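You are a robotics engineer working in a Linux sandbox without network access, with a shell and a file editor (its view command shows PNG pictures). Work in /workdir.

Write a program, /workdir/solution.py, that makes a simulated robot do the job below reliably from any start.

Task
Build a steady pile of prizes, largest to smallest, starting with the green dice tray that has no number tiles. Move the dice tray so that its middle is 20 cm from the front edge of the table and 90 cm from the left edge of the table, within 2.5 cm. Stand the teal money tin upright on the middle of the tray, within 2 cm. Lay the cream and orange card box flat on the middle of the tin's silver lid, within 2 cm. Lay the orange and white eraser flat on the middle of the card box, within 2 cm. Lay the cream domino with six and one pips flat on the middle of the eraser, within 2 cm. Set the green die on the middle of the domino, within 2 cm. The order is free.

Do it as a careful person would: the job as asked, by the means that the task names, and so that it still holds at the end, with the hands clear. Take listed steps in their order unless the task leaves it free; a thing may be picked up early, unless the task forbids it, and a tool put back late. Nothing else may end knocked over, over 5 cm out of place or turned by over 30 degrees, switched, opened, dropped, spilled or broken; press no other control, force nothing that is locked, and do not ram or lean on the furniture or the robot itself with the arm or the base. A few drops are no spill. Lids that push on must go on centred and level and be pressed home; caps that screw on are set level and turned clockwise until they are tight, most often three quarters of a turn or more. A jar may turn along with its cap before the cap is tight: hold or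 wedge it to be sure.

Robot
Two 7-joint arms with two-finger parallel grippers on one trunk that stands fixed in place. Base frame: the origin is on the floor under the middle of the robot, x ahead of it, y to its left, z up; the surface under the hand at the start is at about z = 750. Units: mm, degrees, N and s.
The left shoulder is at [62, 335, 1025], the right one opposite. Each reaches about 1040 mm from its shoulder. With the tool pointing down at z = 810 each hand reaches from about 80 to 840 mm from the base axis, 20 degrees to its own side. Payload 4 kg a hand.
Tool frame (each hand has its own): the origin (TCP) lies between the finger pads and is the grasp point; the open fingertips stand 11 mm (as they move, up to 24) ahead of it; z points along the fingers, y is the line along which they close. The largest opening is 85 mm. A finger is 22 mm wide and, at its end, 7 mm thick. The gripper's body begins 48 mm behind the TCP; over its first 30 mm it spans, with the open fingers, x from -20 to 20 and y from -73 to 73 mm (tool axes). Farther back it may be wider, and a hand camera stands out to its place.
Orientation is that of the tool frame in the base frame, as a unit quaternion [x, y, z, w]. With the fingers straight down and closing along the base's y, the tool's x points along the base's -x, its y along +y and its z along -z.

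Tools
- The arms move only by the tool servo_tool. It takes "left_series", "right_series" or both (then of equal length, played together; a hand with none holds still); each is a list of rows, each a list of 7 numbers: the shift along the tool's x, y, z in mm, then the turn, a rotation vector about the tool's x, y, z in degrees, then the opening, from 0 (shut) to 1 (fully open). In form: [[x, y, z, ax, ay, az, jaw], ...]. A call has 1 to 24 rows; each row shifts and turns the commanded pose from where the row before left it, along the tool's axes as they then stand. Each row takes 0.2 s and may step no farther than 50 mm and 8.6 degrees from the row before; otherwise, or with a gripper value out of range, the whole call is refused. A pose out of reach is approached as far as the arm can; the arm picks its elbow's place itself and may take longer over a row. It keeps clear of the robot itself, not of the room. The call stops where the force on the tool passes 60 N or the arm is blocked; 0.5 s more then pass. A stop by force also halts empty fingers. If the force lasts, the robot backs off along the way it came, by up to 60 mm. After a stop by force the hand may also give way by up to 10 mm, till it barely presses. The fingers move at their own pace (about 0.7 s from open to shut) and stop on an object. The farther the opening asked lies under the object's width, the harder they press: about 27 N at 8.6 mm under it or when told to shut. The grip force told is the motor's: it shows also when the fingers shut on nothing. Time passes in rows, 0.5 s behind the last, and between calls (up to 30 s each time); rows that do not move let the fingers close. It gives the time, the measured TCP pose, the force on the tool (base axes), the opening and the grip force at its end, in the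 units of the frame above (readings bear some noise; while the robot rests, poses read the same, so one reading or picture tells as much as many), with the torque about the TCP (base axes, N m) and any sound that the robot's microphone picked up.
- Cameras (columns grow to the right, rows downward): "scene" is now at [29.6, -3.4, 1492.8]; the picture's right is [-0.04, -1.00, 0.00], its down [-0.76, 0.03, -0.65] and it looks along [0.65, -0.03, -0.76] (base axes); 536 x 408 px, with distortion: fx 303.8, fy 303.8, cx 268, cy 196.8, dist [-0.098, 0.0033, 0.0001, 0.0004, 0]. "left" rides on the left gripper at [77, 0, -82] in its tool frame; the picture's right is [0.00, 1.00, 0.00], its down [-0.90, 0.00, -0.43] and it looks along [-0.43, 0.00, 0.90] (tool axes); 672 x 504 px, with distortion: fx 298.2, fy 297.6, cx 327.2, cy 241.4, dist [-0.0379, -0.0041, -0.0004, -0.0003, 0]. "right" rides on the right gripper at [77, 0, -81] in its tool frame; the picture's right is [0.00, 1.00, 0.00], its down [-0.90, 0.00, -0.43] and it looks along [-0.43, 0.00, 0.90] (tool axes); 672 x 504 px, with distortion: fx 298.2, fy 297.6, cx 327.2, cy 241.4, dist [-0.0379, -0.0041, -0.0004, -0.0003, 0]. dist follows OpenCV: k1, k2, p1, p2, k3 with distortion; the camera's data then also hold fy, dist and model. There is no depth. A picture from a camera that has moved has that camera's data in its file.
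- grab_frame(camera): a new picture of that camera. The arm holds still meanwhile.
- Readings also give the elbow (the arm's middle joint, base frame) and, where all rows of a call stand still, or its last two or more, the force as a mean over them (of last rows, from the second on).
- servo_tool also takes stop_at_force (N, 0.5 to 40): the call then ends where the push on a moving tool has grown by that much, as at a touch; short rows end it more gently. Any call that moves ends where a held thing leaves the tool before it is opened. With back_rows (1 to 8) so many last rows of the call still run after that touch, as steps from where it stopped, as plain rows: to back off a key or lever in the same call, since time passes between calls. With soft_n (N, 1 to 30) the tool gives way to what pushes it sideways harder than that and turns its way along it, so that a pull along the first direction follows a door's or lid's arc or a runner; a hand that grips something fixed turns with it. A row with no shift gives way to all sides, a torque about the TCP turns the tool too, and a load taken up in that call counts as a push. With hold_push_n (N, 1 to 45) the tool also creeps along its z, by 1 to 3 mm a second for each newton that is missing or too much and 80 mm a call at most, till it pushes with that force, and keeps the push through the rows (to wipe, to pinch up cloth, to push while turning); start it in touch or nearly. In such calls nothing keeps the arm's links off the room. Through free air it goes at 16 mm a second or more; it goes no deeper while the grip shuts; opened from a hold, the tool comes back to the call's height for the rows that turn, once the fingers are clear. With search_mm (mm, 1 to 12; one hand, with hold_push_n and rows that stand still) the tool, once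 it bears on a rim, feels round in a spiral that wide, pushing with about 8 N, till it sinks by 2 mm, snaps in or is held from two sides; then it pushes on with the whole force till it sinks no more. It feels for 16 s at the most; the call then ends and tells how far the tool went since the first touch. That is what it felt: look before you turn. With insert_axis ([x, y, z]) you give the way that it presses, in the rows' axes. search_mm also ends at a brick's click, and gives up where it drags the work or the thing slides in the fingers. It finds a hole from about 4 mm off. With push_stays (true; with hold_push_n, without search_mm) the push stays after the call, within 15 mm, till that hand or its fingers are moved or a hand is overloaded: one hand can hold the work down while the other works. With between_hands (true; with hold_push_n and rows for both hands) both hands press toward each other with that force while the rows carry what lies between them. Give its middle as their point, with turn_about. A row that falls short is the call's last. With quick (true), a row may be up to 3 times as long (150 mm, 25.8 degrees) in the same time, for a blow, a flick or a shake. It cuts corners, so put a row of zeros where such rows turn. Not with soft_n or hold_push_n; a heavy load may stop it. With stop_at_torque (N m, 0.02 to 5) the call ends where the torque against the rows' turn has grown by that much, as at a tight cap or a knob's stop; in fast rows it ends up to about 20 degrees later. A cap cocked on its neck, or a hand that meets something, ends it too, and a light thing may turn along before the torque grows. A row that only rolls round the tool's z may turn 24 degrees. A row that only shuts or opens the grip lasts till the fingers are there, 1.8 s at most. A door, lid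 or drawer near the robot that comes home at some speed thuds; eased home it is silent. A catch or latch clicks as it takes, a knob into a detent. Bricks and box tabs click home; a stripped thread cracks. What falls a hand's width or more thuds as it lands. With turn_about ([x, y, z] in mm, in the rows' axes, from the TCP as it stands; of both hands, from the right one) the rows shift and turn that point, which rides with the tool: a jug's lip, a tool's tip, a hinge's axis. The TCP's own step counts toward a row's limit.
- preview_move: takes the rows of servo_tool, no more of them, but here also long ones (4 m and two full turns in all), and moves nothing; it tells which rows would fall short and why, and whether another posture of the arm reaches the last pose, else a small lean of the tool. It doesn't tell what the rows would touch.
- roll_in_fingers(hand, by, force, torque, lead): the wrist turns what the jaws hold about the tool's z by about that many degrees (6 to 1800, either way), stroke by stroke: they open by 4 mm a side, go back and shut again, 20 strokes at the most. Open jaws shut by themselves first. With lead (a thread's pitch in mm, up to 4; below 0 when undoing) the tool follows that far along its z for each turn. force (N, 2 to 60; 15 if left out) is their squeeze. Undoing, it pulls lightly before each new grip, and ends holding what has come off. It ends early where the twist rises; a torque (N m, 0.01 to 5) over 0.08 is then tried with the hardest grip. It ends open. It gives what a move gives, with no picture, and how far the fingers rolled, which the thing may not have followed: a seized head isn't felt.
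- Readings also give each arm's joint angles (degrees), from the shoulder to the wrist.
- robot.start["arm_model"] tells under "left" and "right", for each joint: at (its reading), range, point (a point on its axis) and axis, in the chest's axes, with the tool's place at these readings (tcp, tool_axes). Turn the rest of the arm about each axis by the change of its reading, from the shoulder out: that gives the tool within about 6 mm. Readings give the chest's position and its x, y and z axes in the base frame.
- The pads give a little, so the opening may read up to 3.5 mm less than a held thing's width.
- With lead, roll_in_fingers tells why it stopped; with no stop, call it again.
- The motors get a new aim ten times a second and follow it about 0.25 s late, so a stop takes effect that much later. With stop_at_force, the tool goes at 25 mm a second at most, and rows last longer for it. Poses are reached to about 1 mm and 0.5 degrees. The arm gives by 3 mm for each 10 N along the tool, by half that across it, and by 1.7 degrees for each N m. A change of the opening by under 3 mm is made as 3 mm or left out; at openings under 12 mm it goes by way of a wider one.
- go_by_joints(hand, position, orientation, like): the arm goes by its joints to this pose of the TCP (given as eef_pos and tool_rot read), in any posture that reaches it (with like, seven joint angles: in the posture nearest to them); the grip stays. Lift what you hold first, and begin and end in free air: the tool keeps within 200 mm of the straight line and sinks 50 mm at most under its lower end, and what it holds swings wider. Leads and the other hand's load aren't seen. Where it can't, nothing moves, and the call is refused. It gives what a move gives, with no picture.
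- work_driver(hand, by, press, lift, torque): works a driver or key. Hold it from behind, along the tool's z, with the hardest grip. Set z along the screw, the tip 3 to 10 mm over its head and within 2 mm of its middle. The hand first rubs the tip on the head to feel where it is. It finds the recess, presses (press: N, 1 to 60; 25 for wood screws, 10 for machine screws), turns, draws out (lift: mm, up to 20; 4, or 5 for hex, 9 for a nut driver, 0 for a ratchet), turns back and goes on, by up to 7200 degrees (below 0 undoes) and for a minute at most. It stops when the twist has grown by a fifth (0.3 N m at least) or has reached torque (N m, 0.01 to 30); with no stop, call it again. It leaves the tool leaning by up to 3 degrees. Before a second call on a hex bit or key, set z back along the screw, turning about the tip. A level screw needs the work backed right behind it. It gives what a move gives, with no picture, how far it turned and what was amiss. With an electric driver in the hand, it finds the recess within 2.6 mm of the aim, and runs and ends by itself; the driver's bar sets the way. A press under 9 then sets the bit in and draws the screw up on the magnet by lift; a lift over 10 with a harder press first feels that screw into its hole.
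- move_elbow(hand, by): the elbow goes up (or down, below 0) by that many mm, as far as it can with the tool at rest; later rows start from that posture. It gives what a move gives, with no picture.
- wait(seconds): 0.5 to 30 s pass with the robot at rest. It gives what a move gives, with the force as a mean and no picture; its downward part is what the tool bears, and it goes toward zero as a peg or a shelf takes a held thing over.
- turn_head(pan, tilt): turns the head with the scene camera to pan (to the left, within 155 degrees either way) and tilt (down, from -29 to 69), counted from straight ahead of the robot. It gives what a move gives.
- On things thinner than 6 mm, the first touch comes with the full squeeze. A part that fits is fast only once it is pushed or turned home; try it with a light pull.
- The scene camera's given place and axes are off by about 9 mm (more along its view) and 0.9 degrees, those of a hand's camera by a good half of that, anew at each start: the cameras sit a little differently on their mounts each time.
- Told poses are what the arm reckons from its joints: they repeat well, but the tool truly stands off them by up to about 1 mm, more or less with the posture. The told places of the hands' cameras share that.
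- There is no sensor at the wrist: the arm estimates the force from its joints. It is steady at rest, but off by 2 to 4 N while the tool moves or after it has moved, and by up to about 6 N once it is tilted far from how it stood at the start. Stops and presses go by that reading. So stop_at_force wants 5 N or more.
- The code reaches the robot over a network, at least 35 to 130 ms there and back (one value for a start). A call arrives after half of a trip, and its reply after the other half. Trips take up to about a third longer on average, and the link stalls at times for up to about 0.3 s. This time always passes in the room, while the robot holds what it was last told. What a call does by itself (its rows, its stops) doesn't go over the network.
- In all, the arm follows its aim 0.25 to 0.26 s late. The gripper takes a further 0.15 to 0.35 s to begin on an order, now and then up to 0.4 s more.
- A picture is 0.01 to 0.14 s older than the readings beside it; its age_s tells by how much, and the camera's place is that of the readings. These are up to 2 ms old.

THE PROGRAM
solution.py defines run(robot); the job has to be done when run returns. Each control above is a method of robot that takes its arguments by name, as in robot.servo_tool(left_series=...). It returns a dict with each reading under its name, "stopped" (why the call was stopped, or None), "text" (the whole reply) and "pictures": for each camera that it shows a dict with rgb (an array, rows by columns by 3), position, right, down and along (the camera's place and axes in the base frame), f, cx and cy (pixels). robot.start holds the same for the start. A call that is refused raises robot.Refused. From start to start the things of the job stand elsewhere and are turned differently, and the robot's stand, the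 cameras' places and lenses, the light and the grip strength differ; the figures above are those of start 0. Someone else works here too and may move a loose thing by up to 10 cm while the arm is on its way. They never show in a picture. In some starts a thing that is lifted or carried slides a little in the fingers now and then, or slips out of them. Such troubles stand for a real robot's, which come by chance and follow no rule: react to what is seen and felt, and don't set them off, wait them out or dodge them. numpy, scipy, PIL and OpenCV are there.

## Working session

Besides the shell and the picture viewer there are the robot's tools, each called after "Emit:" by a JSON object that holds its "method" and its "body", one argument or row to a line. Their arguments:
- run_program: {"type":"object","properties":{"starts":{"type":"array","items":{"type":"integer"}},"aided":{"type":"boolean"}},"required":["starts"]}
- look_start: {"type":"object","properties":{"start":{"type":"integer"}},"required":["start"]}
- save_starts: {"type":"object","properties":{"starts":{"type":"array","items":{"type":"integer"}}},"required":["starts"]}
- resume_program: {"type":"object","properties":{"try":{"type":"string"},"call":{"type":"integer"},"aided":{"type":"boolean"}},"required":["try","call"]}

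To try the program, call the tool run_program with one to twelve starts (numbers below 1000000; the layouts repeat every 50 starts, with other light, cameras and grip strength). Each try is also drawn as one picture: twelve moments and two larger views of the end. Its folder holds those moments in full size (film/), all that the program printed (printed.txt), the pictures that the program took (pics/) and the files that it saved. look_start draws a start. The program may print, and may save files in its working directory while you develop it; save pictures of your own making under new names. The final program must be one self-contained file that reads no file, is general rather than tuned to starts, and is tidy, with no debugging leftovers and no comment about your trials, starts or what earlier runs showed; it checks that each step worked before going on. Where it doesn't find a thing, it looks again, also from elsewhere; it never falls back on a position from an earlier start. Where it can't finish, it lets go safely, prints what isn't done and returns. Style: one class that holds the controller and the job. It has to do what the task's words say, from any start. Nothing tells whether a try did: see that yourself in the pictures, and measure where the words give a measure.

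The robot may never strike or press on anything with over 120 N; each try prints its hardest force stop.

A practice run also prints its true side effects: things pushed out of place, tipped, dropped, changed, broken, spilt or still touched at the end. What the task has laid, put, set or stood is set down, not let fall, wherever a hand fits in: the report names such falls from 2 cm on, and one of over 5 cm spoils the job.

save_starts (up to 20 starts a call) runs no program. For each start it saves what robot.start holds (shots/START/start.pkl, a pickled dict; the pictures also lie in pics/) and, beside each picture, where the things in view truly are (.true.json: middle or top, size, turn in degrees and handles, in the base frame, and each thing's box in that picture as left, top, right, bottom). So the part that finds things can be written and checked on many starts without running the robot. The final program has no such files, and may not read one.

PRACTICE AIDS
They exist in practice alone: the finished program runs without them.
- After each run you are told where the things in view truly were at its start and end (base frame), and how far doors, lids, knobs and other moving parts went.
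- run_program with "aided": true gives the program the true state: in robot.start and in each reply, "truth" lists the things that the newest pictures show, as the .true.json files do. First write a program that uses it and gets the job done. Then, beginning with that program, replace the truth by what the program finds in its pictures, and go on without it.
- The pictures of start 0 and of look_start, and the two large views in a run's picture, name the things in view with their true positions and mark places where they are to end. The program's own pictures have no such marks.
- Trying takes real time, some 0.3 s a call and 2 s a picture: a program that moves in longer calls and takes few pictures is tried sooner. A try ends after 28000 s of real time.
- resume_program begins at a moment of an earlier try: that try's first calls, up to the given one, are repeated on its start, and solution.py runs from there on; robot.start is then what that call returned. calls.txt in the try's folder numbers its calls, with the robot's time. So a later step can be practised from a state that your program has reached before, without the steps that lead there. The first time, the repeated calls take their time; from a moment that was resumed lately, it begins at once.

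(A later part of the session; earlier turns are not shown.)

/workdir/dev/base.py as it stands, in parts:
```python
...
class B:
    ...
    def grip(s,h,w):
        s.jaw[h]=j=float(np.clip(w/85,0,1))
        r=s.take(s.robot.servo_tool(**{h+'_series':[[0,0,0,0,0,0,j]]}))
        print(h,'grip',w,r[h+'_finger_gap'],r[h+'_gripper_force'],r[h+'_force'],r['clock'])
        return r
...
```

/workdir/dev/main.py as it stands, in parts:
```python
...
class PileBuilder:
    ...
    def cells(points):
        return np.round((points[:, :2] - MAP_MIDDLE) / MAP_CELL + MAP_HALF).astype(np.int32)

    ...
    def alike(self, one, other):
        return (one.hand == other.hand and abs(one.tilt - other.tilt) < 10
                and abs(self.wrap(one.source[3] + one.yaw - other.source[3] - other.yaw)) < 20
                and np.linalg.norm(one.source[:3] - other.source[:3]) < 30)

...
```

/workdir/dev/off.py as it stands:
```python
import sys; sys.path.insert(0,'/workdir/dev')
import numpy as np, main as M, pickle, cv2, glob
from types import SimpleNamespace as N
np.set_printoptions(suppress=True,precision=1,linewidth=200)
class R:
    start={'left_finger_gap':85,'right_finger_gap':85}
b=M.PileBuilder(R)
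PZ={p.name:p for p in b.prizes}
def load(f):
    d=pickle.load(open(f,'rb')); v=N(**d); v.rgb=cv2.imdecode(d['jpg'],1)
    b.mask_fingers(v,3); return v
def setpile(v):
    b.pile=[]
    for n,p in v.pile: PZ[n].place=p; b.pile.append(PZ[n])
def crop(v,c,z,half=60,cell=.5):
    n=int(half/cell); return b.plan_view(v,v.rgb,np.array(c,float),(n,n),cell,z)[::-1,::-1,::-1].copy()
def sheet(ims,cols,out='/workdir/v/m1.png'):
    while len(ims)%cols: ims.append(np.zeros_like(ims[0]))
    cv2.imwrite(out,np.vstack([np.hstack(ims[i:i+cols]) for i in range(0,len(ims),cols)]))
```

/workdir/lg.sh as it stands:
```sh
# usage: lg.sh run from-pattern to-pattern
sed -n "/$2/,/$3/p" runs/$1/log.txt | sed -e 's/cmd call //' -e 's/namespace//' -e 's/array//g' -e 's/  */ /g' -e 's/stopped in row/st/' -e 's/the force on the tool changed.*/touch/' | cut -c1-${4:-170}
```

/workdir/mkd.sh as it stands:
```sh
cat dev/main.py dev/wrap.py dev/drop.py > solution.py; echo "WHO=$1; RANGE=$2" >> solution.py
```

Emit:
{"method": "run_program", "body": {
  "starts": [300,301,302,303,304,305,306,307,308,309,310,316],
  "aided": true
}}

```text
start 300: the program ran to its end; ended at 421 s after 211 calls; force stops 0; side effects: none; picture: runs/022_start300/film.png
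truly, at the start (base frame, mm): dice tray middle [601.0, 150.0, 769.0], turned -90.0 degrees; table front top [565.0, -50.0, 750.0], turned -90.0 degrees; money tin middle [570.0, -272.0, 793.0], turned -90.0 degrees; dice tray top [601.0, 150.0, 756.0], turned -92.0 degrees; card box middle [719.0, -416.0, 760.0], turned -90.0 degrees; money tin lid middle [570.0, -272.0, 835.0], turned -90.0 degrees; eraser middle [866.0, -177.0, 756.0], turned -90.0 degrees; domino middle [786.0, 320.0, 754.0], turned -90.0 degrees; green die middle [967.0, -263.0, 758.0], turned 16.0 degrees; card box tongue middle [669.0, -416.0, 769.0], turned to -7.1 degrees (shut 0.0, open 95.0); folded card leaf middle [901.0, 103.0, 764.0], turned to 0.6 degrees (shut -50.0, open 120.0)
truly, at the end (base frame, mm): dice tray middle [616.0, -50.0, 769.0], turned -90.0 degrees; table front top [565.0, -50.0, 750.0], turned -90.0 degrees; money tin middle [618.0, -50.0, 799.0], turned -90.0 degrees; dice tray top [616.0, -50.0, 756.0], turned -92.0 degrees; card box middle [620.0, -50.0, 857.0], turned -90.0 degrees; money tin lid middle [618.0, -50.0, 841.0], turned -90.0 degrees; eraser middle [621.0, -50.0, 872.0], turned -90.0 degrees; domino middle [620.0, -48.0, 882.0], turned -91.0 degrees; green die middle [622.0, -49.0, 894.0], turned -1.0 degrees
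truly, parts that move: card box tongue turns from 0 (shut) to 95 (open) degrees: -7.1 at the start, -7.1 to -6.2 on the way, -6.2 at the end; folded card leaf turns from -50 (shut) to 120 (open) degrees: 0.6 at the start, 0.6 to 0.6 on the way, 0.6 at the end; paper drawer slides from 0 (shut) to 300 (open) mm: 0 at the start, 0 to 0 on the way, 0 at the end; card box flap turns from 0 (shut) to 90 (open) degrees: 38.8 at the start, 38.8 to 39.3 on the way, 39.3 at the end; card box left tab turns from 90 (shut) to 95 (open) degrees: 80 at the start, 80 to 80 on the way, 80 at the end; dice drawer slides from 0 (shut) to 300 (open) mm: 0 at the start, 0 to 0 on the way, 0 at the end
The pile is built.

start 301: the program ran to its end; ended at 696 s after 324 calls; force stops 0; side effects: none; picture: runs/022_start301/film.png
truly, at the start (base frame, mm): dice tray middle [496.0, 367.0, 769.0], turned -90.0 degrees; table front top [565.0, 50.0, 750.0], turned -90.0 degrees; money tin middle [645.0, -242.0, 793.0], turned -90.0 degrees; dice tray top [496.0, 367.0, 756.0], turned -92.0 degrees; card box middle [717.0, -380.0, 760.0], turned -90.0 degrees; money tin lid middle [645.0, -242.0, 835.0], turned -90.0 degrees; eraser middle [953.0, 148.0, 756.0], turned -90.0 degrees; domino middle [968.0, 268.0, 754.0], turned -90.0 degrees; green die middle [841.0, -250.0, 758.0], turned -99.0 degrees; card box tongue middle [666.0, -380.0, 769.0], turned to -7.1 degrees (shut 0.0, open 95.0)
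truly, at the end (base frame, mm): dice tray middle [617.0, 46.0, 769.0], turned -90.0 degrees; table front top [565.0, 50.0, 750.0], turned -90.0 degrees; money tin middle [617.0, 45.0, 799.0], turned -90.0 degrees; dice tray top [617.0, 46.0, 756.0], turned -92.0 degrees; card box middle [620.0, 46.0, 857.0], turned -90.0 degrees; money tin lid middle [617.0, 45.0, 841.0], turned -90.0 degrees; eraser middle [620.0, 45.0, 872.0], turned -90.0 degrees; domino middle [622.0, 44.0, 882.0], turned -90.0 degrees; green die middle [620.0, 43.0, 894.0], turned -90.0 degrees; dice tower middle [630.0, -610.0, 865.0], turned -90.0 degrees
truly, parts that move: card box tongue turns from 0 (shut) to 95 (open) degrees: -7.1 at the start, -7.1 to -4.9 on the way, -4.9 at the end; dice cage turns from 0 (shut) to 180 (open) degrees: 0 at the start, 0 to 0 on the way, 0 at the end; paper drawer slides from 0 (shut) to 300 (open) mm: 0 at the start, 0 to 0 on the way, 0 at the end; card box flap turns from 0 (shut) to 90 (open) degrees: 38.8 at the start, 38.8 to 41.1 on the way, 41.1 at the end; dice drawer slides from 0 (shut) to 300 (open) mm: 0 at the start, 0 to 0 on the way, 0 at the end; folded card leaf turns from -50 (shut) to 120 (open) degrees: 0.6 at the start, 0.6 to 0.6 on the way, 0.6 at the end; card box left tab turns from 90 (shut) to 95 (open) degrees: 80 at the start, 80 to 80 on the way, 80 at the end
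The pile is built.
STOP stopped in row 12 (right hand): the held thing lef; transferfail card box; STOP stopped in row 5 (right hand): the held thing left; transferfail card box; slide eraser; slide eraser; slide eraser; noslide eraser

start 302: the program ran to its end; ended at 480 s after 241 calls; force stops 0; side effects: none; picture: runs/022_start302/film.png
truly, at the start (base frame, mm): dice tray middle [474.0, 417.0, 769.0], turned -90.0 degrees; table front top [515.0, -50.0, 750.0], turned -90.0 degrees; money tin middle [436.0, -249.0, 793.0], turned -90.0 degrees; dice tray top [474.0, 417.0, 756.0], turned -92.0 degrees; card box middle [865.0, -522.0, 760.0], turned -90.0 degrees; money tin lid middle [436.0, -249.0, 835.0], turned -90.0 degrees; eraser middle [968.0, -135.0, 756.0], turned -90.0 degrees; domino middle [927.0, 243.0, 754.0], turned -90.0 degrees; green die middle [772.0, -321.0, 758.0], turned -91.0 degrees; folded card leaf middle [851.0, 103.0, 764.0], turned to 0.6 degrees (shut -50.0, open 120.0); pen cap middle [850.0, 74.0, 756.0], turned 77.0 degrees; black sketch pen middle [859.0, 131.0, 755.0], turned 77.0 degrees; folded card middle [858.0, 101.0, 750.0], turned -104.0 degrees; dice tower middle [580.0, -710.0, 865.0], turned -90.0 degrees; card box tongue middle [814.0, -522.0, 769.0], turned to -7.1 degrees (shut 0.0, open 95.0); card box flap middle [813.0, -522.0, 758.0], turned to 38.8 degrees (shut 0.0, open 90.0)
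truly, at the end (base frame, mm): dice tray middle [567.0, -50.0, 769.0], turned -90.0 degrees; table front top [515.0, -50.0, 750.0], turned -90.0 degrees; money tin middle [567.0, -48.0, 799.0], turned -90.0 degrees; dice tray top [567.0, -50.0, 756.0], turned -92.0 degrees; card box middle [566.0, -48.0, 857.0], turned -90.0 degrees; money tin lid middle [567.0, -48.0, 841.0], turned -90.0 degrees; eraser middle [566.0, -48.0, 872.0], turned -88.0 degrees; domino middle [568.0, -48.0, 882.0], turned -89.0 degrees; green die middle [567.0, -49.0, 894.0], turned -89.0 degrees; dice tower middle [580.0, -710.0, 865.0], turned -90.0 degrees
truly, parts that move: folded card leaf turns from -50 (shut) to 120 (open) degrees: 0.6 at the start, 0.6 to 0.6 on the way, 0.6 at the end; card box tongue turns from 0 (shut) to 95 (open) degrees: -7.1 at the start, -7.1 to -6.1 on the way, -6.1 at the end; card box flap turns from 0 (shut) to 90 (open) degrees: 38.8 at the start, 38.8 to 39.2 on the way, 39.2 at the end; paper drawer slides from 0 (shut) to 300 (open) mm: 0 at the start, 0 to 0 on the way, 0 at the end; dice cage turns from 0 (shut) to 180 (open) degrees: 0 at the start, 0 to 0 on the way, 0 at the end; number nine tile turns from 0 (shut) to 118 (open) degrees: -0 at the start, -0 to -0 on the way, -0 at the end; number eight tile turns from 0 (shut) to 118 (open) degrees: -0 at the start, -0 to -0 on the way, -0 at the end; number seven tile turns from 0 (shut) to 118 (open) degrees: -0 at the start, -0 to -0 on the way, -0 at the end
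The pile is built.
via eraser

start 303: the program ran to its end; ended at 425 s after 210 calls; force stops 0; side effects: none; picture: runs/022_start303/film.png
truly, at the start (base frame, mm): dice tray middle [520.0, 284.0, 769.0], turned -90.0 degrees; table front top [515.0, -50.0, 750.0], turned -90.0 degrees; money tin middle [589.0, -352.0, 793.0], turned -90.0 degrees; dice tray top [520.0, 284.0, 756.0], turned -92.0 degrees; card box middle [724.0, -252.0, 760.0], turned -90.0 degrees; money tin lid middle [589.0, -352.0, 835.0], turned -90.0 degrees; eraser middle [852.0, -208.0, 756.0], turned -90.0 degrees; domino middle [946.0, 171.0, 754.0], turned -90.0 degrees; green die middle [895.0, -163.0, 758.0], turned 0.0 degrees; card box tongue middle [673.0, -252.0, 769.0], turned to -7.1 degrees (shut 0.0, open 95.0); card box flap middle [672.0, -252.0, 758.0], turned to 38.8 degrees (shut 0.0, open 90.0); card box left tab middle [678.0, -224.0, 760.0], turned to 80.0 degrees (shut 90.0, open 95.0)
truly, at the end (base frame, mm): dice tray middle [571.0, -51.0, 769.0], turned -90.0 degrees; table front top [515.0, -50.0, 750.0], turned -90.0 degrees; money tin middle [571.0, -48.0, 799.0], turned -90.0 degrees; dice tray top [571.0, -51.0, 756.0], turned -92.0 degrees; card box middle [570.0, -49.0, 857.0], turned -90.0 degrees; money tin lid middle [571.0, -48.0, 841.0], turned -90.0 degrees; eraser middle [570.0, -48.0, 872.0], turned -90.0 degrees; domino middle [573.0, -48.0, 882.0], turned -91.0 degrees; green die middle [571.0, -47.0, 894.0], turned 0.0 degrees; dice tower middle [580.0, -710.0, 865.0], turned -90.0 degrees
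truly, parts that move: card box tongue turns from 0 (shut) to 95 (open) degrees: -7.1 at the start, -7.1 to -6.3 on the way, -6.3 at the end; card box flap turns from 0 (shut) to 90 (open) degrees: 38.8 at the start, 38.8 to 39.1 on the way, 39.1 at the end; card box left tab turns from 90 (shut) to 95 (open) degrees: 80 at the start, 80 to 80 on the way, 80 at the end; dice cage turns from 0 (shut) to 180 (open) degrees: 0 at the start, 0 to 0 on the way, 0 at the end; number nine tile turns from 0 (shut) to 118 (open) degrees: -0 at the start, -0 to -0 on the way, -0 at the end; number eight tile turns from 0 (shut) to 118 (open) degrees: -0 at the start, -0 to -0 on the way, -0 at the end; number seven tile turns from 0 (shut) to 118 (open) degrees: -0 at the start, -0 to -0 on the way, -0 at the end; folded card leaf turns from -50 (shut) to 120 (open) degrees: 0.6 at the start, 0.6 to 0.6 on the way, 0.6 at the end
The pile is built.

start 304: the program ran to its end; ended at 442 s after 213 calls; force stops 0; side effects: none; picture: runs/022_start304/film.png
truly, at the start (base frame, mm): dice tray middle [536.0, 350.0, 769.0], turned -90.0 degrees; table front top [515.0, 0.0, 750.0], turned -90.0 degrees; money tin middle [426.0, -206.0, 793.0], turned -90.0 degrees; dice tray top [536.0, 350.0, 756.0], turned -92.0 degrees; card box middle [793.0, -410.0, 760.0], turned -90.0 degrees; money tin lid middle [426.0, -206.0, 835.0], turned -90.0 degrees; eraser middle [939.0, 157.0, 756.0], turned -90.0 degrees; domino middle [729.0, 325.0, 754.0], turned -90.0 degrees; green die middle [696.0, -163.0, 758.0], turned 85.0 degrees; card box left tab middle [747.0, -382.0, 760.0], turned to 80.0 degrees (shut 90.0, open 95.0); card box tongue middle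 [742.0, -410.0, 769.0], turned to -7.1 degrees (shut 0.0, open 95.0); card box flap middle [741.0, -410.0, 758.0], turned to 38.8 degrees (shut 0.0, open 90.0); folded card leaf middle [851.0, 153.0, 764.0], turned to 0.6 degrees (shut -50.0, open 120.0); pen cap middle [850.0, 124.0, 756.0], turned 77.0 degrees; folded card middle [858.0, 151.0, 750.0], turned -104.0 degrees; black sketch pen middle [859.0, 181.0, 755.0], turned 77.0 degrees
truly, at the end (base frame, mm): dice tray middle [568.0, 0.0, 769.0], turned -90.0 degrees; table front top [515.0, 0.0, 750.0], turned -90.0 degrees; money tin middle [570.0, 1.0, 799.0], turned -90.0 degrees; dice tray top [568.0, 0.0, 756.0], turned -92.0 degrees; card box middle [569.0, 3.0, 857.0], turned -90.0 degrees; money tin lid middle [570.0, 1.0, 841.0], turned -90.0 degrees; eraser middle [572.0, 4.0, 872.0], turned -90.0 degrees; domino middle [572.0, 4.0, 882.0], turned -90.0 degrees; green die middle [571.0, 4.0, 894.0], turned 90.0 degrees; dice tower middle [580.0, -660.0, 865.0], turned -90.0 degrees
truly, parts that move: card box left tab turns from 90 (shut) to 95 (open) degrees: 80 at the start, 80 to 80 on the way, 80 at the end; card box tongue turns from 0 (shut) to 95 (open) degrees: -7.1 at the start, -7.1 to -6.1 on the way, -6.1 at the end; card box flap turns from 0 (shut) to 90 (open) degrees: 38.8 at the start, 38.8 to 39.2 on the way, 39.2 at the end; folded card leaf turns from -50 (shut) to 120 (open) degrees: 0.6 at the start, 0.6 to 0.6 on the way, 0.6 at the end; dice cage turns from 0 (shut) to 180 (open) degrees: 0 at the start, 0 to 0 on the way, 0 at the end; number nine tile turns from 0 (shut) to 118 (open) degrees: -0 at the start, -0 to -0 on the way, -0 at the end; number eight tile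 turns from 0 (shut) to 118 (open) degrees: -0 at the start, -0 to -0 on the way, -0 at the end; dice drawer slides from 0 (shut) to 300 (open) mm: 0 at the start, 0 to 0 on the way, 0 at the end
The pile is built.

start 305: the program ran to its end; ended at 434 s after 209 calls; force stops 0; side effects: none; picture: runs/022_start305/film.png
truly, at the start (base frame, mm): dice tray middle [442.0, 478.0, 769.0], turned -90.0 degrees; table front top [465.0, 50.0, 750.0], turned -90.0 degrees; money tin middle [385.0, -233.0, 793.0], turned -90.0 degrees; dice tray top [442.0, 478.0, 756.0], turned -92.0 degrees; card box middle [597.0, -273.0, 760.0], turned -90.0 degrees; money tin lid middle [385.0, -233.0, 835.0], turned -90.0 degrees; eraser middle [792.0, -63.0, 756.0], turned -90.0 degrees; domino middle [924.0, 191.0, 754.0], turned -90.0 degrees; green die middle [669.0, -152.0, 758.0], turned 45.0 degrees; card box tongue middle [546.0, -273.0, 769.0], turned to -7.1 degrees (shut 0.0, open 95.0); card box left tab middle [551.0, -245.0, 760.0], turned to 80.0 degrees (shut 90.0, open 95.0); card box flap middle [545.0, -273.0, 758.0], turned to 38.8 degrees (shut 0.0, open 90.0); folded card leaf middle [801.0, 203.0, 764.0], turned to 0.6 degrees (shut -50.0, open 120.0); pen cap middle [800.0, 174.0, 756.0], turned 77.0 degrees; folded card middle [808.0, 201.0, 750.0], turned -104.0 degrees; black sketch pen middle [809.0, 231.0, 755.0], turned 77.0 degrees
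truly, at the end (base frame, mm): dice tray middle [517.0, 51.0, 769.0], turned -90.0 degrees; table front top [465.0, 50.0, 750.0], turned -90.0 degrees; money tin middle [516.0, 54.0, 799.0], turned -90.0 degrees; dice tray top [517.0, 51.0, 756.0], turned -92.0 degrees; card box middle [517.0, 54.0, 857.0], turned -90.0 degrees; money tin lid middle [516.0, 54.0, 841.0], turned -90.0 degrees; eraser middle [515.0, 53.0, 872.0], turned -90.0 degrees; domino middle [516.0, 52.0, 882.0], turned -91.0 degrees; green die middle [515.0, 53.0, 894.0], turned 89.0 degrees; dice tower middle [530.0, -610.0, 865.0], turned -90.0 degrees; score pad middle [450.0, -762.0, 754.0], turned -93.0 degrees
truly, parts that move: card box tongue turns from 0 (shut) to 95 (open) degrees: -7.1 at the start, -7.1 to -6.2 on the way, -6.2 at the end; card box left tab turns from 90 (shut) to 95 (open) degrees: 80 at the start, 80 to 80 on the way, 80 at the end; card box flap turns from 0 (shut) to 90 (open) degrees: 38.8 at the start, 38.8 to 39.2 on the way, 39.2 at the end; folded card leaf turns from -50 (shut) to 120 (open) degrees: 0.6 at the start, 0.6 to 0.6 on the way, 0.6 at the end; dice cage turns from 0 (shut) to 180 (open) degrees: 0 at the start, 0 to 0 on the way, 0 at the end; number nine tile turns from 0 (shut) to 118 (open) degrees: -0 at the start, -0 to -0 on the way, -0 at the end; number eight tile turns from 0 (shut) to 118 (open) degrees: -0 at the start, -0 to -0 on the way, -0 at the end; dice drawer slides from 0 (shut) to 300 (open) mm: 0 at the start, 0 to 0 on the way, 0 at the end
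The pile is built.

start 306: the program ran to its end; ended at 425 s after 211 calls; force stops 0; side effects: none; picture: runs/022_start306/film.png
truly, at the start (base frame, mm): dice tray middle [538.0, 219.0, 769.0], turned -90.0 degrees; table front top [515.0, -50.0, 750.0], turned -90.0 degrees; money tin middle [475.0, -352.0, 793.0], turned -90.0 degrees; dice tray top [538.0, 219.0, 756.0], turned -92.0 degrees; card box middle [700.0, -221.0, 760.0], turned -90.0 degrees; money tin lid middle [475.0, -352.0, 835.0], turned -90.0 degrees; eraser middle [670.0, 134.0, 756.0], turned -90.0 degrees; domino middle [723.0, 265.0, 754.0], turned -90.0 degrees; green die middle [893.0, -377.0, 758.0], turned -67.0 degrees; card box tongue middle [649.0, -221.0, 769.0], turned to -7.1 degrees (shut 0.0, open 95.0); card box flap middle [648.0, -221.0, 758.0], turned to 38.8 degrees (shut 0.0, open 90.0)
truly, at the end (base frame, mm): dice tray middle [566.0, -52.0, 769.0], turned -90.0 degrees; table front top [515.0, -50.0, 750.0], turned -90.0 degrees; money tin middle [567.0, -52.0, 799.0], turned -90.0 degrees; dice tray top [566.0, -52.0, 756.0], turned -92.0 degrees; card box middle [568.0, -49.0, 857.0], turned -90.0 degrees; money tin lid middle [567.0, -52.0, 841.0], turned -90.0 degrees; eraser middle [566.0, -48.0, 872.0], turned -90.0 degrees; domino middle [565.0, -47.0, 882.0], turned -90.0 degrees; green die middle [566.0, -48.0, 894.0], turned -90.0 degrees; dice tower middle [580.0, -710.0, 865.0], turned -90.0 degrees
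truly, parts that move: card box tongue turns from 0 (shut) to 95 (open) degrees: -7.1 at the start, -7.1 to -6.2 on the way, -6.2 at the end; card box flap turns from 0 (shut) to 90 (open) degrees: 38.8 at the start, 38.8 to 39.4 on the way, 39.4 at the end; card box right tab turns from 90 (shut) to 95 (open) degrees: 80 at the start, 80 to 80 on the way, 80 at the end; dice cage turns from 0 (shut) to 180 (open) degrees: 0 at the start, 0 to 0 on the way, 0 at the end; folded card leaf turns from -50 (shut) to 120 (open) degrees: 0.6 at the start, 0.6 to 0.6 on the way, 0.6 at the end; number nine tile turns from 0 (shut) to 118 (open) degrees: -0 at the start, -0 to -0 on the way, -0 at the end; number eight tile turns from 0 (shut) to 118 (open) degrees: -0 at the start, -0 to -0 on the way, -0 at the end; number seven tile turns from 0 (shut) to 118 (open) degrees: -0 at the start, -0 to -0 on the way, -0 at the end
The pile is built.

start 307: the program ran to its end; ended at 416 s after 211 calls; force stops 0; side effects: none; picture: runs/022_start307/film.png
truly, at the start (base frame, mm): dice tray middle [470.0, 318.0, 769.0], turned -90.0 degrees; table front top [465.0, 0.0, 750.0], turned -90.0 degrees; money tin middle [453.0, -198.0, 793.0], turned -90.0 degrees; dice tray top [470.0, 318.0, 756.0], turned -92.0 degrees; card box middle [790.0, -174.0, 760.0], turned -90.0 degrees; money tin lid middle [453.0, -198.0, 835.0], turned -90.0 degrees; eraser middle [710.0, 56.0, 756.0], turned -90.0 degrees; domino middle [846.0, 297.0, 754.0], turned -90.0 degrees; green die middle [752.0, -332.0, 758.0], turned -62.0 degrees; card box tongue middle [739.0, -174.0, 769.0], turned to -7.1 degrees (shut 0.0, open 95.0); card box flap middle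 [738.0, -174.0, 758.0], turned to 38.8 degrees (shut 0.0, open 90.0); card box left tab middle [744.0, -146.0, 760.0], turned to 80.0 degrees (shut 90.0, open 95.0); folded card leaf middle [801.0, 153.0, 764.0], turned to 0.6 degrees (shut -50.0, open 120.0); black sketch pen middle [809.0, 181.0, 755.0], turned 77.0 degrees; pen cap middle [800.0, 124.0, 756.0], turned 77.0 degrees; folded card middle [808.0, 151.0, 750.0], turned -104.0 degrees
truly, at the end (base frame, mm): dice tray middle [517.0, 0.0, 769.0], turned -90.0 degrees; table front top [465.0, 0.0, 750.0], turned -90.0 degrees; money tin middle [518.0, 0.0, 799.0], turned -90.0 degrees; dice tray top [517.0, 0.0, 756.0], turned -92.0 degrees; card box middle [518.0, 0.0, 857.0], turned -90.0 degrees; money tin lid middle [518.0, 0.0, 841.0], turned -90.0 degrees; eraser middle [519.0, 0.0, 872.0], turned -89.0 degrees; domino middle [520.0, -1.0, 882.0], turned -89.0 degrees; green die middle [519.0, -1.0, 894.0], turned -89.0 degrees; dice tower middle [530.0, -660.0, 865.0], turned -90.0 degrees
truly, parts that move: card box tongue turns from 0 (shut) to 95 (open) degrees: -7.1 at the start, -7.1 to -6.2 on the way, -6.2 at the end; card box flap turns from 0 (shut) to 90 (open) degrees: 38.8 at the start, 38.8 to 39.2 on the way, 39.2 at the end; card box left tab turns from 90 (shut) to 95 (open) degrees: 80 at the start, 80 to 80 on the way, 80 at the end; folded card leaf turns from -50 (shut) to 120 (open) degrees: 0.6 at the start, 0.6 to 0.6 on the way, 0.6 at the end; dice cage turns from 0 (shut) to 180 (open) degrees: 0 at the start, 0 to 0 on the way, 0 at the end; number nine tile turns from 0 (shut) to 118 (open) degrees: -0 at the start, -0 to -0 on the way, -0 at the end; number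 eight tile turns from 0 (shut) to 118 (open) degrees: -0 at the start, -0 to -0 on the way, -0 at the end; number seven tile turns from 0 (shut) to 118 (open) degrees: -0 at the start, -0 to -0 on the way, -0 at the end
The pile is built.

start 308: the program ran to its end; ended at 459 s after 237 calls; force stops 0; side effects: none; picture: runs/022_start308/film.png
truly, at the start (base frame, mm): dice tray middle [550.0, 421.0, 769.0], turned -90.0 degrees; table front top [515.0, 50.0, 750.0], turned -90.0 degrees; money tin middle [457.0, -179.0, 793.0], turned -90.0 degrees; dice tray top [550.0, 421.0, 756.0], turned -92.0 degrees; card box middle [731.0, -151.0, 760.0], turned -90.0 degrees; money tin lid middle [457.0, -179.0, 835.0], turned -90.0 degrees; eraser middle [817.0, -37.0, 756.0], turned -90.0 degrees; domino middle [819.0, 248.0, 754.0], turned -90.0 degrees; green die middle [916.0, -199.0, 758.0], turned -19.0 degrees; card box tongue middle [681.0, -151.0, 769.0], turned to -7.1 degrees (shut 0.0, open 95.0); card box left tab middle [685.0, -123.0, 760.0], turned to 80.0 degrees (shut 90.0, open 95.0); dice tower middle [580.0, -610.0, 865.0], turned -90.0 degrees; folded card leaf middle [851.0, 203.0, 764.0], turned to 0.6 degrees (shut -50.0, open 120.0); paper drawer middle [578.0, -500.0, 643.0], slid to 0.0 (shut 0.0, open 300.0); pen cap middle [850.0, 174.0, 756.0], turned 77.0 degrees
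truly, at the end (base frame, mm): dice tray middle [569.0, 47.0, 769.0], turned -90.0 degrees; table front top [515.0, 50.0, 750.0], turned -90.0 degrees; money tin middle [568.0, 48.0, 799.0], turned -90.0 degrees; dice tray top [569.0, 47.0, 756.0], turned -92.0 degrees; card box middle [568.0, 47.0, 857.0], turned -90.0 degrees; money tin lid middle [568.0, 48.0, 841.0], turned -90.0 degrees; eraser middle [568.0, 46.0, 872.0], turned -90.0 degrees; domino middle [567.0, 47.0, 882.0], turned -91.0 degrees; green die middle [565.0, 47.0, 894.0], turned -1.0 degrees; dice tower middle [580.0, -610.0, 865.0], turned -90.0 degrees
truly, parts that move: card box tongue turns from 0 (shut) to 95 (open) degrees: -7.1 at the start, -7.1 to -6.3 on the way, -6.3 at the end; card box left tab turns from 90 (shut) to 95 (open) degrees: 80 at the start, 80 to 80 on the way, 80 at the end; folded card leaf turns from -50 (shut) to 120 (open) degrees: 0.6 at the start, 0.6 to 0.6 on the way, 0.6 at the end; paper drawer slides from 0 (shut) to 300 (open) mm: 0 at the start, 0 to 0 on the way, 0 at the end; dice cage turns from 0 (shut) to 180 (open) degrees: 0 at the start, 0 to 0 on the way, 0 at the end; card box flap turns from 0 (shut) to 90 (open) degrees: 38.8 at the start, 38.8 to 39.4 on the way, 39.4 at the end; number nine tile turns from 0 (shut) to 118 (open) degrees: -0 at the start, -0 to -0 on the way, -0 at the end; dice drawer slides from 0 (shut) to 300 (open) mm: 0 at the start, 0 to 0 on the way, 0 at the end
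The pile is built.
STOP stopped in row 5 (left hand): the held thing left ; transferfail domino

start 309: the program ran to its end; ended at 523 s after 259 calls; force stops 0; side effects: none; picture: runs/022_start309/film.png
truly, at the start (base frame, mm): dice tray middle [500.0, 83.0, 769.0], turned -90.0 degrees; table front top [515.0, 0.0, 750.0], turned -90.0 degrees; money tin middle [555.0, -252.0, 793.0], turned -90.0 degrees; dice tray top [500.0, 83.0, 756.0], turned -92.0 degrees; card box middle [841.0, -204.0, 760.0], turned -90.0 degrees; money tin lid middle [555.0, -252.0, 835.0], turned -90.0 degrees; eraser middle [951.0, 143.0, 756.0], turned -90.0 degrees; domino middle [720.0, 393.0, 754.0], turned -90.0 degrees; green die middle [842.0, -329.0, 758.0], turned -145.0 degrees; card box tongue middle [790.0, -204.0, 769.0], turned to -7.1 degrees (shut 0.0, open 95.0); card box flap middle [789.0, -204.0, 758.0], turned to 38.8 degrees (shut 0.0, open 90.0)
truly, at the end (base frame, mm): dice tray middle [569.0, -2.0, 769.0], turned -90.0 degrees; table front top [515.0, 0.0, 750.0], turned -90.0 degrees; money tin middle [569.0, -1.0, 799.0], turned -90.0 degrees; dice tray top [569.0, -2.0, 756.0], turned -92.0 degrees; card box middle [569.0, 0.0, 857.0], turned -90.0 degrees; money tin lid middle [569.0, -1.0, 841.0], turned -90.0 degrees; eraser middle [568.0, 1.0, 872.0], turned -90.0 degrees; domino middle [569.0, 0.0, 882.0], turned -91.0 degrees; green die middle [566.0, 0.0, 894.0], turned 179.0 degrees; dice tower middle [580.0, -660.0, 865.0], turned -90.0 degrees
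truly, parts that move: card box tongue turns from 0 (shut) to 95 (open) degrees: -7.1 at the start, -7.1 to -6.2 on the way, -6.2 at the end; card box flap turns from 0 (shut) to 90 (open) degrees: 38.8 at the start, 38.8 to 39.2 on the way, 39.2 at the end; dice cage turns from 0 (shut) to 180 (open) degrees: 0 at the start, 0 to 0 on the way, 0 at the end; paper drawer slides from 0 (shut) to 300 (open) mm: 0 at the start, 0 to 0 on the way, 0 at the end; folded card leaf turns from -50 (shut) to 120 (open) degrees: 0.6 at the start, 0.6 to 0.6 on the way, 0.6 at the end; number nine tile turns from 0 (shut) to 118 (open) degrees: -0 at the start, -0 to -0 on the way, -0 at the end; number eight tile turns from 0 (shut) to 118 (open) degrees: -0 at the start, -0 to -0 on the way, -0 at the end; dice drawer slides from 0 (shut) to 300 (open) mm: 0 at the start, 0 to 0 on the way, 0 at the end
The pile is built.
pickfail eraser; via eraser

start 310: the program ran to its end; ended at 461 s after 236 calls; force stops 0; side effects: none; picture: runs/022_start310/film.png
truly, at the start (base frame, mm): dice tray middle [421.0, 547.0, 769.0], turned -90.0 degrees; table front top [465.0, 50.0, 750.0], turned -90.0 degrees; money tin middle [488.0, -403.0, 793.0], turned -90.0 degrees; dice tray top [421.0, 547.0, 756.0], turned -92.0 degrees; card box middle [772.0, -84.0, 760.0], turned -90.0 degrees; money tin lid middle [488.0, -403.0, 835.0], turned -90.0 degrees; eraser middle [666.0, 176.0, 756.0], turned -90.0 degrees; domino middle [749.0, 367.0, 754.0], turned -90.0 degrees; green die middle [795.0, -243.0, 758.0], turned -64.0 degrees; card box tongue middle [722.0, -84.0, 769.0], turned to -7.1 degrees (shut 0.0, open 95.0); card box flap middle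 [720.0, -84.0, 758.0], turned to 38.8 degrees (shut 0.0, open 90.0); card box left tab middle [726.0, -56.0, 760.0], turned to 80.0 degrees (shut 90.0, open 95.0); folded card leaf middle [801.0, 203.0, 764.0], turned to 0.6 degrees (shut -50.0, open 120.0)
truly, at the end (base frame, mm): dice tray middle [517.0, 49.0, 769.0], turned -90.0 degrees; table front top [465.0, 50.0, 750.0], turned -90.0 degrees; money tin middle [515.0, 49.0, 799.0], turned -90.0 degrees; dice tray top [517.0, 49.0, 756.0], turned -92.0 degrees; card box middle [516.0, 48.0, 857.0], turned -90.0 degrees; money tin lid middle [515.0, 49.0, 841.0], turned -90.0 degrees; eraser middle [517.0, 48.0, 872.0], turned -90.0 degrees; domino middle [518.0, 47.0, 882.0], turned -89.0 degrees; green die middle [517.0, 44.0, 894.0], turned -89.0 degrees; dice tower middle [530.0, -610.0, 865.0], turned -90.0 degrees; score pad middle [450.0, -762.0, 754.0], turned -93.0 degrees
truly, parts that move: card box tongue turns from 0 (shut) to 95 (open) degrees: -7.1 at the start, -7.1 to -6.3 on the way, -6.3 at the end; card box flap turns from 0 (shut) to 90 (open) degrees: 38.8 at the start, 38.8 to 39.2 on the way, 39.2 at the end; card box left tab turns from 90 (shut) to 95 (open) degrees: 80 at the start, 80 to 80 on the way, 80 at the end; folded card leaf turns from -50 (shut) to 120 (open) degrees: 0.6 at the start, 0.6 to 0.6 on the way, 0.6 at the end; dice cage turns from 0 (shut) to 180 (open) degrees: 0 at the start, 0 to 0 on the way, 0 at the end; number eight tile turns from 0 (shut) to 118 (open) degrees: -0 at the start, -0 to -0 on the way, -0 at the end; number nine tile turns from 0 (shut) to 118 (open) degrees: -0 at the start, -0 to -0 on the way, -0 at the end; dice drawer slides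 from 0 (shut) to 300 (open) mm: 0 at the start, 0 to 0 on the way, 0 at the end
The pile is built.
STOP stopped in row 11 (left hand): the held thing left; transferfail domino

start 316: the program ran to its end; ended at 479 s after 229 calls; force stops 0; side effects: none; picture: runs/022_start316/film.png
truly, at the start (base frame, mm): dice tray middle [541.0, 231.0, 769.0], turned -90.0 degrees; table front top [465.0, 50.0, 750.0], turned -90.0 degrees; money tin middle [418.0, -332.0, 793.0], turned -90.0 degrees; dice tray top [541.0, 231.0, 756.0], turned -92.0 degrees; card box middle [873.0, -254.0, 760.0], turned -90.0 degrees; money tin lid middle [418.0, -332.0, 835.0], turned -90.0 degrees; eraser middle [945.0, 154.0, 756.0], turned -90.0 degrees; domino middle [721.0, 154.0, 754.0], turned -90.0 degrees; green die middle [656.0, -172.0, 758.0], turned -141.0 degrees; folded card leaf middle [801.0, 203.0, 764.0], turned to 0.6 degrees (shut -50.0, open 120.0); pen cap middle [800.0, 174.0, 756.0], turned 77.0 degrees; folded card middle [808.0, 201.0, 750.0], turned -104.0 degrees; black sketch pen middle [809.0, 231.0, 755.0], turned 77.0 degrees; blue die middle [811.0, 77.0, 759.0], turned -83.0 degrees; blue die middle [812.0, 58.0, 759.0], turned -86.0 degrees; card box tongue middle [822.0, -254.0, 769.0], turned to -7.1 degrees (shut 0.0, open 95.0)
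truly, at the end (base frame, mm): dice tray middle [518.0, 49.0, 769.0], turned -90.0 degrees; table front top [465.0, 50.0, 750.0], turned -90.0 degrees; money tin middle [513.0, 51.0, 799.0], turned -90.0 degrees; dice tray top [518.0, 49.0, 756.0], turned -92.0 degrees; card box middle [513.0, 50.0, 857.0], turned -90.0 degrees; money tin lid middle [513.0, 51.0, 841.0], turned -90.0 degrees; eraser middle [513.0, 50.0, 872.0], turned -90.0 degrees; domino middle [512.0, 52.0, 882.0], turned -89.0 degrees; green die middle [510.0, 51.0, 894.0], turned -179.0 degrees; dice tower middle [530.0, -610.0, 865.0], turned -90.0 degrees; score pad middle [450.0, -762.0, 754.0], turned -93.0 degrees
truly, parts that move: folded card leaf turns from -50 (shut) to 120 (open) degrees: 0.6 at the start, 0.6 to 0.6 on the way, 0.6 at the end; card box tongue turns from 0 (shut) to 95 (open) degrees: -7.1 at the start, -7.1 to -6.1 on the way, -6.1 at the end; card box flap turns from 0 (shut) to 90 (open) degrees: 38.8 at the start, 38.8 to 39.3 on the way, 39.3 at the end; card box left tab turns from 90 (shut) to 95 (open) degrees: 80 at the start, 80 to 80 on the way, 80 at the end; dice cage turns from 0 (shut) to 180 (open) degrees: 0 at the start, 0 to 0 on the way, 0 at the end; number nine tile turns from 0 (shut) to 118 (open) degrees: -0 at the start, -0 to -0 on the way, -0 at the end; number eight tile turns from 0 (shut) to 118 (open) degrees: -0 at the start, -0 to -0 on the way, -0 at the end; number seven tile turns from 0 (shut) to 118 (open) degrees: -0 at the start, -0 to -0 on the way, -0 at the end
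The pile is built.
slide eraser
```

```bash
cd /workdir; sh lg.sh 022_start301 'cand eraser' 'transfer eraser' 150 | grep -v 'spot card\|spot dice\|lies' | cut -c1-140 | head -90; cat > t25.py <<'E'
import sys; sys.path.insert(0,'dev')
from off import *
r,n,hn,x,y=sys.argv[1],*map(int,sys.argv[2:6])
v=load(f'runs/{r}/v{n:03d}.pkl')
a=crop(v,[x,y],756,150,.6)
h=np.load(f'runs/{r}/h{hn:03d}.npz')['h'].astype(np.float32)
i,j=b.cells(np.array([[x,y]]))[0]
im=cv2.applyColorMap(np.clip((h[i-60:i+61,j-60:j+61]-750)*2,0,255).astype(np.uint8),cv2.COLORMAP_JET)[::-1,::-1]
sheet([a,cv2.resize(im,a.shape[:2],interpolation=cv2.INTER_NEAREST)],2)
E
ls runs/022_start301/*.npz | tr '\n' ' '
```

```text
cand eraser [([953.2, 146.4, 750. , 0. ]), ([917.2, 38.4, 750. , 195. ]), ([986.7, 255.7, 750. , 270. ])] 27.3
 right 0 [ 399.7 -480.1 1099.9] F [-0.5, 0.3, 0.6] gap 84.7 0.1 q [-56 2 -29 95 -4 73 28] t 326.8 
 left 0 [825.9 173.2 999.8] F [-1.3, 0.3, 2.2] gap 85.3 0.1 q [12 48 3 48 -3 54 2] t 330.5 
 left 3 [851.8 167.7 942.3] F [-1.6, -1.0, 1.6] gap 85.3 0.1 q [12 55 3 46 -3 49 2] t 331.7 
spot eraser v 38 [952.6 147.1 750. -1. ] [(0.92, 750)] err [-0.4 -0.9 -1. ] ([953.0, 148.0, 756.0], 0)
slide eraser 155 ('left', 345, 50, 0, ([952.6, 147.1, 750. , -1. ]), ([969.9, 157.1, 750. , -1. ]))
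 left 3 [ 825.1 173.8 1000.3] F [-0.2, 0.1, -0.6] gap 85.3 0.0 q [12 48 3 49 -3 53 2] t 352.4 
 left 0 [ 806.9 189. 1000.3] F [-0.5, 0.3, 1.1] gap 85.3 0.1 q [ -2 39 -17 83 20 10 -9] t 355.3 
 left 7 [941.3 150. 845.9] F [-1.9, -2.6, 2.2] gap 85.3 0.1 q [ 4 68 -15 51 21 13 -6] t 357.3 
spot eraser v 39 [951.9 147.1 750. 0. ] [(0.94, 750)] err [-1.1 -0.9 0. ] ([953.0, 148.0, 756.0], 0)
 left 1 [941.2 150.1 845.8] F [-1.7, -2.9, 1.4] gap 0.0 19.0 q [ 4 68 -15 51 21 13 -6] t 360.8 
 left 12 8 [940.2 149.5 797.1] F [-0.5, -2.4, 2.3] gap 0.0 19.4 q [ 6 71 -12 52 20 8 -8] t 363.7 
 left 20 5 [941.3 149.4 785.6] F [-1.8, -1.5, 2.9] gap 0.0 15.0 q [ 6 72 -11 51 20 8 -8] t 367.3 st 15 (left hand): touch
 left 20 [959.4 157. 785.4] F [-4.3, -3.2, 7.5] gap 0.0 15.0 q [ 5 75 -14 45 21 11 -6] t 371.9 
 left 1 [959.5 157. 785.4] F [-4.3, -3.0, 7.5] gap 0.0 15.0 q [ 5 75 -14 45 21 11 -6] t 372.7 
 left 7 [959. 159.3 838.4] F [-1.3, -2.3, 0.8] gap 0.0 19.6 q [ 4 71 -16 45 20 16 -4] t 374.8 
 left 8 [ 816.9 196.8 1000.9] F [-1.1, -2.2, 0.7] gap 0.0 18.8 q [ -2 40 -16 81 18 11 -7] t 377.1 
 left 1 [ 816.7 197.3 1000.7] F [-2.0, -2.4, 1.3] gap 85.3 0.1 q [ -2 39 -16 81 18 11 -7] t 378.7 
 left 0 [824.4 174.1 999.9] F [1.2, 0.5, 0.7] gap 85.3 0.0 q [12 48 2 50 -2 52 2] t 381.5 
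 left 3 [850.4 168.6 941.9] F [-1.0, -0.7, 0.8] gap 85.3 0.1 q [12 55 2 46 -2 50 2] t 382.9 
spot eraser v 40 [969.2 155.7 750. -1. ] [(0.9, 750)] err [-0.8 -1.3 -1. ] ([970.0, 157.0, 756.0], 0)
 left 3 [ 823.4 174. 1001.1] F [-0.7, -0.7, 1.0] gap 85.3 0.1 q [12 48 2 49 -2 53 2] t 385.9 
 left 0 [ 568.4 45.8 1066.3] F [0.3, 0.1, 1.2] gap 85.3 0.0 q [ 27 29 -12 67 15 73 -40] t 388.7 
slide eraser 177 ('left', 15, 55, 3, ([969.2, 155.7, 750. , -1. ]), ([979.2, 173.1, 750. , -1. ]))
 left 0 [ 796.3 112.7 1000. ] F [-1.7, -1.7, 1.1] gap 85.3 0.0 q [ 41 44 21 76 50 28 -84] t 411.5 
 left 8 [955.6 152.3 844.4] F [0.4, -0.5, 2.3] gap 85.3 0.2 q [ 24 73 13 40 44 28 -72] t 413.8 
spot eraser v 42 [969.2 155.7 750. 0. ] [(0.93, 750)] err [-0.8 -1.3 0. ] ([970.0, 157.0, 756.0], 0)
 left 1 [955.5 151.8 844.7] F [-0.3, -0.9, 2.1] gap 0.0 20.2 q [ 24 73 13 40 44 28 -72] t 417.1 
 left 12 8 [956.5 151.8 797. ] F [-1.9, -1.1, 3.7] gap 0.0 20.2 q [ 25 78 16 38 44 26 -76] t 420.1 
 left 21 5 [956.3 151.3 784.3] F [-0.4, -0.8, 1.4] gap 0.0 20.1 q [ 25 80 17 37 44 27 -77] t 424.8 st 21 (left hand): touch
 left 20 [967. 165.4 784. ] F [-2.2, -3.7, 7.5] gap 0.0 14.9 q [ 23 81 16 35 43 26 -75] t 429.4 
 left 1 [967. 165.4 784. ] F [-2.3, -3.8, 7.6] gap 0.0 15.5 q [ 23 81 16 35 43 26 -75] t 430.2 
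 left 7 [966.3 168. 837.3] F [-1.4, -0.9, -0.3] gap 0.0 20.2 q [ 22 76 13 36 42 30 -69] t 432.2 
 left 8 [ 799.9 122. 1001.1] F [-1.0, 0.4, 0.2] gap 0.0 20.7 q [ 41 45 22 75 47 28 -82] t 434.3 
 left 1 [ 801.1 122.1 1000. ] F [-1.3, -1.4, 1.6] gap 85.3 0.0 q [ 41 45 22 75 47 28 -81] t 436.1 
 left 0 [841.3 181.4 999.9] F [0.2, -1.1, 1.1] gap 85.3 0.1 q [11 51 1 43 -1 56 1] t 441.1 
 left 3 [867.4 175.1 942.3] F [-1.9, -0.1, 1.8] gap 85.3 0.0 q [11 58 1 39 -1 53 1] t 442.2 
spot eraser v 43 [978.6 173.7 750. 0. ] [(0.91, 750)] err [-0.4 -1.3 0. ] ([979.0, 175.0, 756.0], 0)
 left 3 [ 841. 181.1 1000.6] F [-1.2, 0.1, -0.2] gap 85.3 0.1 q [11 51 0 43 -1 56 1] t 445.4 
 left 0 [ 565.4 44.3 1067. ] F [0.2, 2.1, 0.1] gap 85.3 0.0 q [ 27 29 -12 67 15 73 -40] t 448.3 
slide eraser 170 ('left', 345, 50, 18, ([978.6, 173.7, 750. , 0. ]), ([961.2, 183.7, 750. , 0. ]))
 left 0 [832.5 213.5 999.3] F [-1.6, -1.7, 0.3] gap 85.3 0.1 q [ -5 42 -20 78 20 13 -6] t 472.6 
 left 7 [967.2 175.6 846.8] F [-1.3, -1.9, 1.3] gap 85.3 0.0 q [ 2 72 -19 43 21 18 -2] t 474.5 
spot eraser v 45 [978.6 173.7 750. 0. ] [(0.93, 750)] err [-0.4 -1.3 0. ] ([979.0, 175.0, 756.0], 0)
 left 1 [967.4 176.1 846.9] F [-2.1, -2.0, 1.0] gap 0.0 14.2 q [ 2 72 -19 43 21 18 -2] t 478.1 
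 left 13 8 [967.1 176.1 797.9] F [-1.0, -0.2, 2.9] gap 0.0 14.1 q [ 2 76 -18 43 21 14 -2] t 481.3 
 left 20 5 [968.4 175.9 785.4] F [-2.1, -1.6, 3.4] gap 0.0 14.0 q [ 3 76 -16 42 21 12 -3] t 485.5 st 18 (left hand): touch
 left 20 [953. 184.6 785.5] F [1.2, -3.8, 6.8] gap 0.0 15.1 q [ 2 74 -15 49 21 8 -4] t 490.1 
 left 1 [953. 184.6 785.5] F [1.1, -3.8, 6.9] gap 0.0 15.4 q [ 2 74 -15 49 21 8 -4] t 490.8 
 left 7 [951.6 186. 838.3] F [-1.6, -1.9, 0.1] gap 0.0 14.6 q [ 2 69 -16 50 20 13 -3] t 492.8 
 left 8 [ 808.8 222.7 1000. ] F [-1.6, -1.0, 2.0] gap 0.0 13.8 q [ -5 38 -18 84 18 10 -5] t 495.0 
 left 1 [ 809.2 222.2 1000. ] F [-2.2, -2.0, 0.8] gap 85.3 0.0 q [ -5 38 -18 84 18 10 -5] t 496.8 
 left 0 [ 824.4 200.8 1000.5] F [-0.9, 0.4, 0.1] gap 85.3 0.1 q [ 6 44 -8 59 8 42 -4] t 499.1 
 left 3 [861.8 194. 932.2] F [-1.5, 0.2, 1.6] gap 85.3 0.1 q [ 7 53 -7 54 8 38 -5] t 500.3 
spot eraser v 46 [961.9 183.7 750. -1. ] [(0.91, 750)] err [-0.1 -1.3 -1. ] ([962.0, 185.0, 756.0], 0)
 left 3 [ 824.1 201.2 1000.3] F [0.2, -0.8, 0.0] gap 85.3 0.0 q [ 6 44 -7 60 8 41 -4] t 503.2 
 left 0 [ 565.5 44.5 1067.7] F [-0.1, 0.7, 0.0] gap 85.3 0.0 q [ 27 29 -12 67 15 73 -40] t 505.7 
slide eraser 183 None
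grasp eraser left (0, 0, 0, 62) yaw 0 tilt 40 gap 85.0 cost 197 risk 69 [961.9 183.7 750. -1. ] [619. 44.8 866. 0. ]
 left 0 [848. 185.8 999. ] F [-1.2, -1.9, 0.3] gap 85.3 0.0 q [ 10 46 -7 58 21 38 -24] t 528.3 
 left 7 [957.1 184.3 836.8] F [-1.0, -1.4, 1.2] gap 85.3 0.2 q [ 10 74 -7 28 19 39 -19] t 530.3 
spot eraser v 48 [961.2 183.7 750. 0. ] [(0.94, 750)] err [-0.8 -1.3 0. ] ([962.0, 185.0, 756.0], 0)
 left 1 [957. 184.3 837. ] F [-0.9, -1.9, 0.5] gap 85.3 0.1 q [ 10 74 -7 28 19 39 -19] t 532.8 
 left 9 8 [957.4 183. 795.4] F [-2.4, -1.1, 1.3] gap 85.3 0.0 q [ 11 78 -5 28 20 36 -22] t 535.2 
spot eraser v 49 [961.2 183.7 750. 0. ] [(0.93, 750)] err [-0.8 -1.3 0. ] ([962.0, 185.0, 756.0], 0)
 left 9 8 [956.1 183.9 773.4] F [0.3, 1.5, 1.8] gap 85.3 0.1 q [ 11 79 -5 28 20 35 -22] t 539.2 
spot eraser v 50 [961.9 183.7 750. 0. ] [(0.92, 750)] err [-0.1 -1.3 0. ] ([962.0, 185.0, 756.0], 0)
 left 1 [956.1 183.8 773.8] F [0.3, 1.5, 1.8] gap 62.1 21.3 q [ 11 79 -5 28 20 35 -22] t 542.2 
pick eraser True
 left 5 [957. 184.3 810.7] F [-0.4, -1.2, -0.5] gap 62.1 21.9 q [ 11 76 -5 28 19 38 -21] t 543.8 
 left 23 [613.2 44. 905.4] F [0.7, 1.2, 1.5] gap 62.1 21.8 q [ 60 37 32 103 24 12 -62] t 549.0 
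 left 22 5 [613.3 44.7 890.1] F [-1.4, -0.7, 3.2] gap 62.1 21.6 q [ 61 39 33 104 24 10 -62] t 552.9 st 16 (left hand): touch
 left 1 [613.4 44.6 890.2] F [-2.4, 0.0, 3.5] gap 85.3 0.0 q [ 60 39 32 103 24 11 -62] t 554.2 
 left 7 [613.7 44.5 950.1] F [-1.4, -0.4, -0.7] gap 84.7 0.1 q [ 58 32 29 100 24 20 -58] t 556.2 
transfer eraser True
runs/022_start301/h013.npz runs/022_start301/h018.npz runs/022_start301/h023.npz runs/022_start301/h028.npz runs/022_start301/h033.npz runs/022_start301/h047.npz runs/022_start301/h052.npz runs/022_start301/h057.npz 
```

```bash
cd /workdir && python3 t25.py 022_start301 38 47 930 160
```

```text
(no output)
```

View /workdir/v/m1.png

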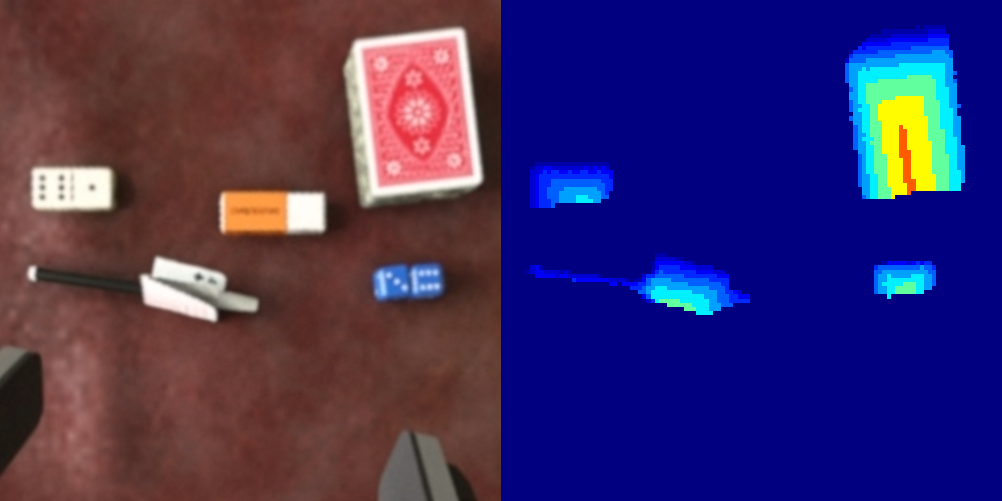

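```bash
cd /workdir && python3 - <<'E'
s=open('dev/main.py').read()
def rep(a,b,n=1):
    global s
    assert s.count(a)==n,(a,s.count(a))
    s=s.replace(a,b)
rep('''        return (one.hand == other.hand and abs(one.tilt - other.tilt) < 10
''','''        return (one.hand == other.hand and one.grip[3] == other.grip[3] and abs(one.tilt - other.tilt) < 10
''')
open('dev/main.py','w').write(s)
E
cp dev/main.py dev/main_v4.py; sh mkd.sh "('card box','eraser','domino','green die')" "(55,130)"
```

```text
(no output)
```

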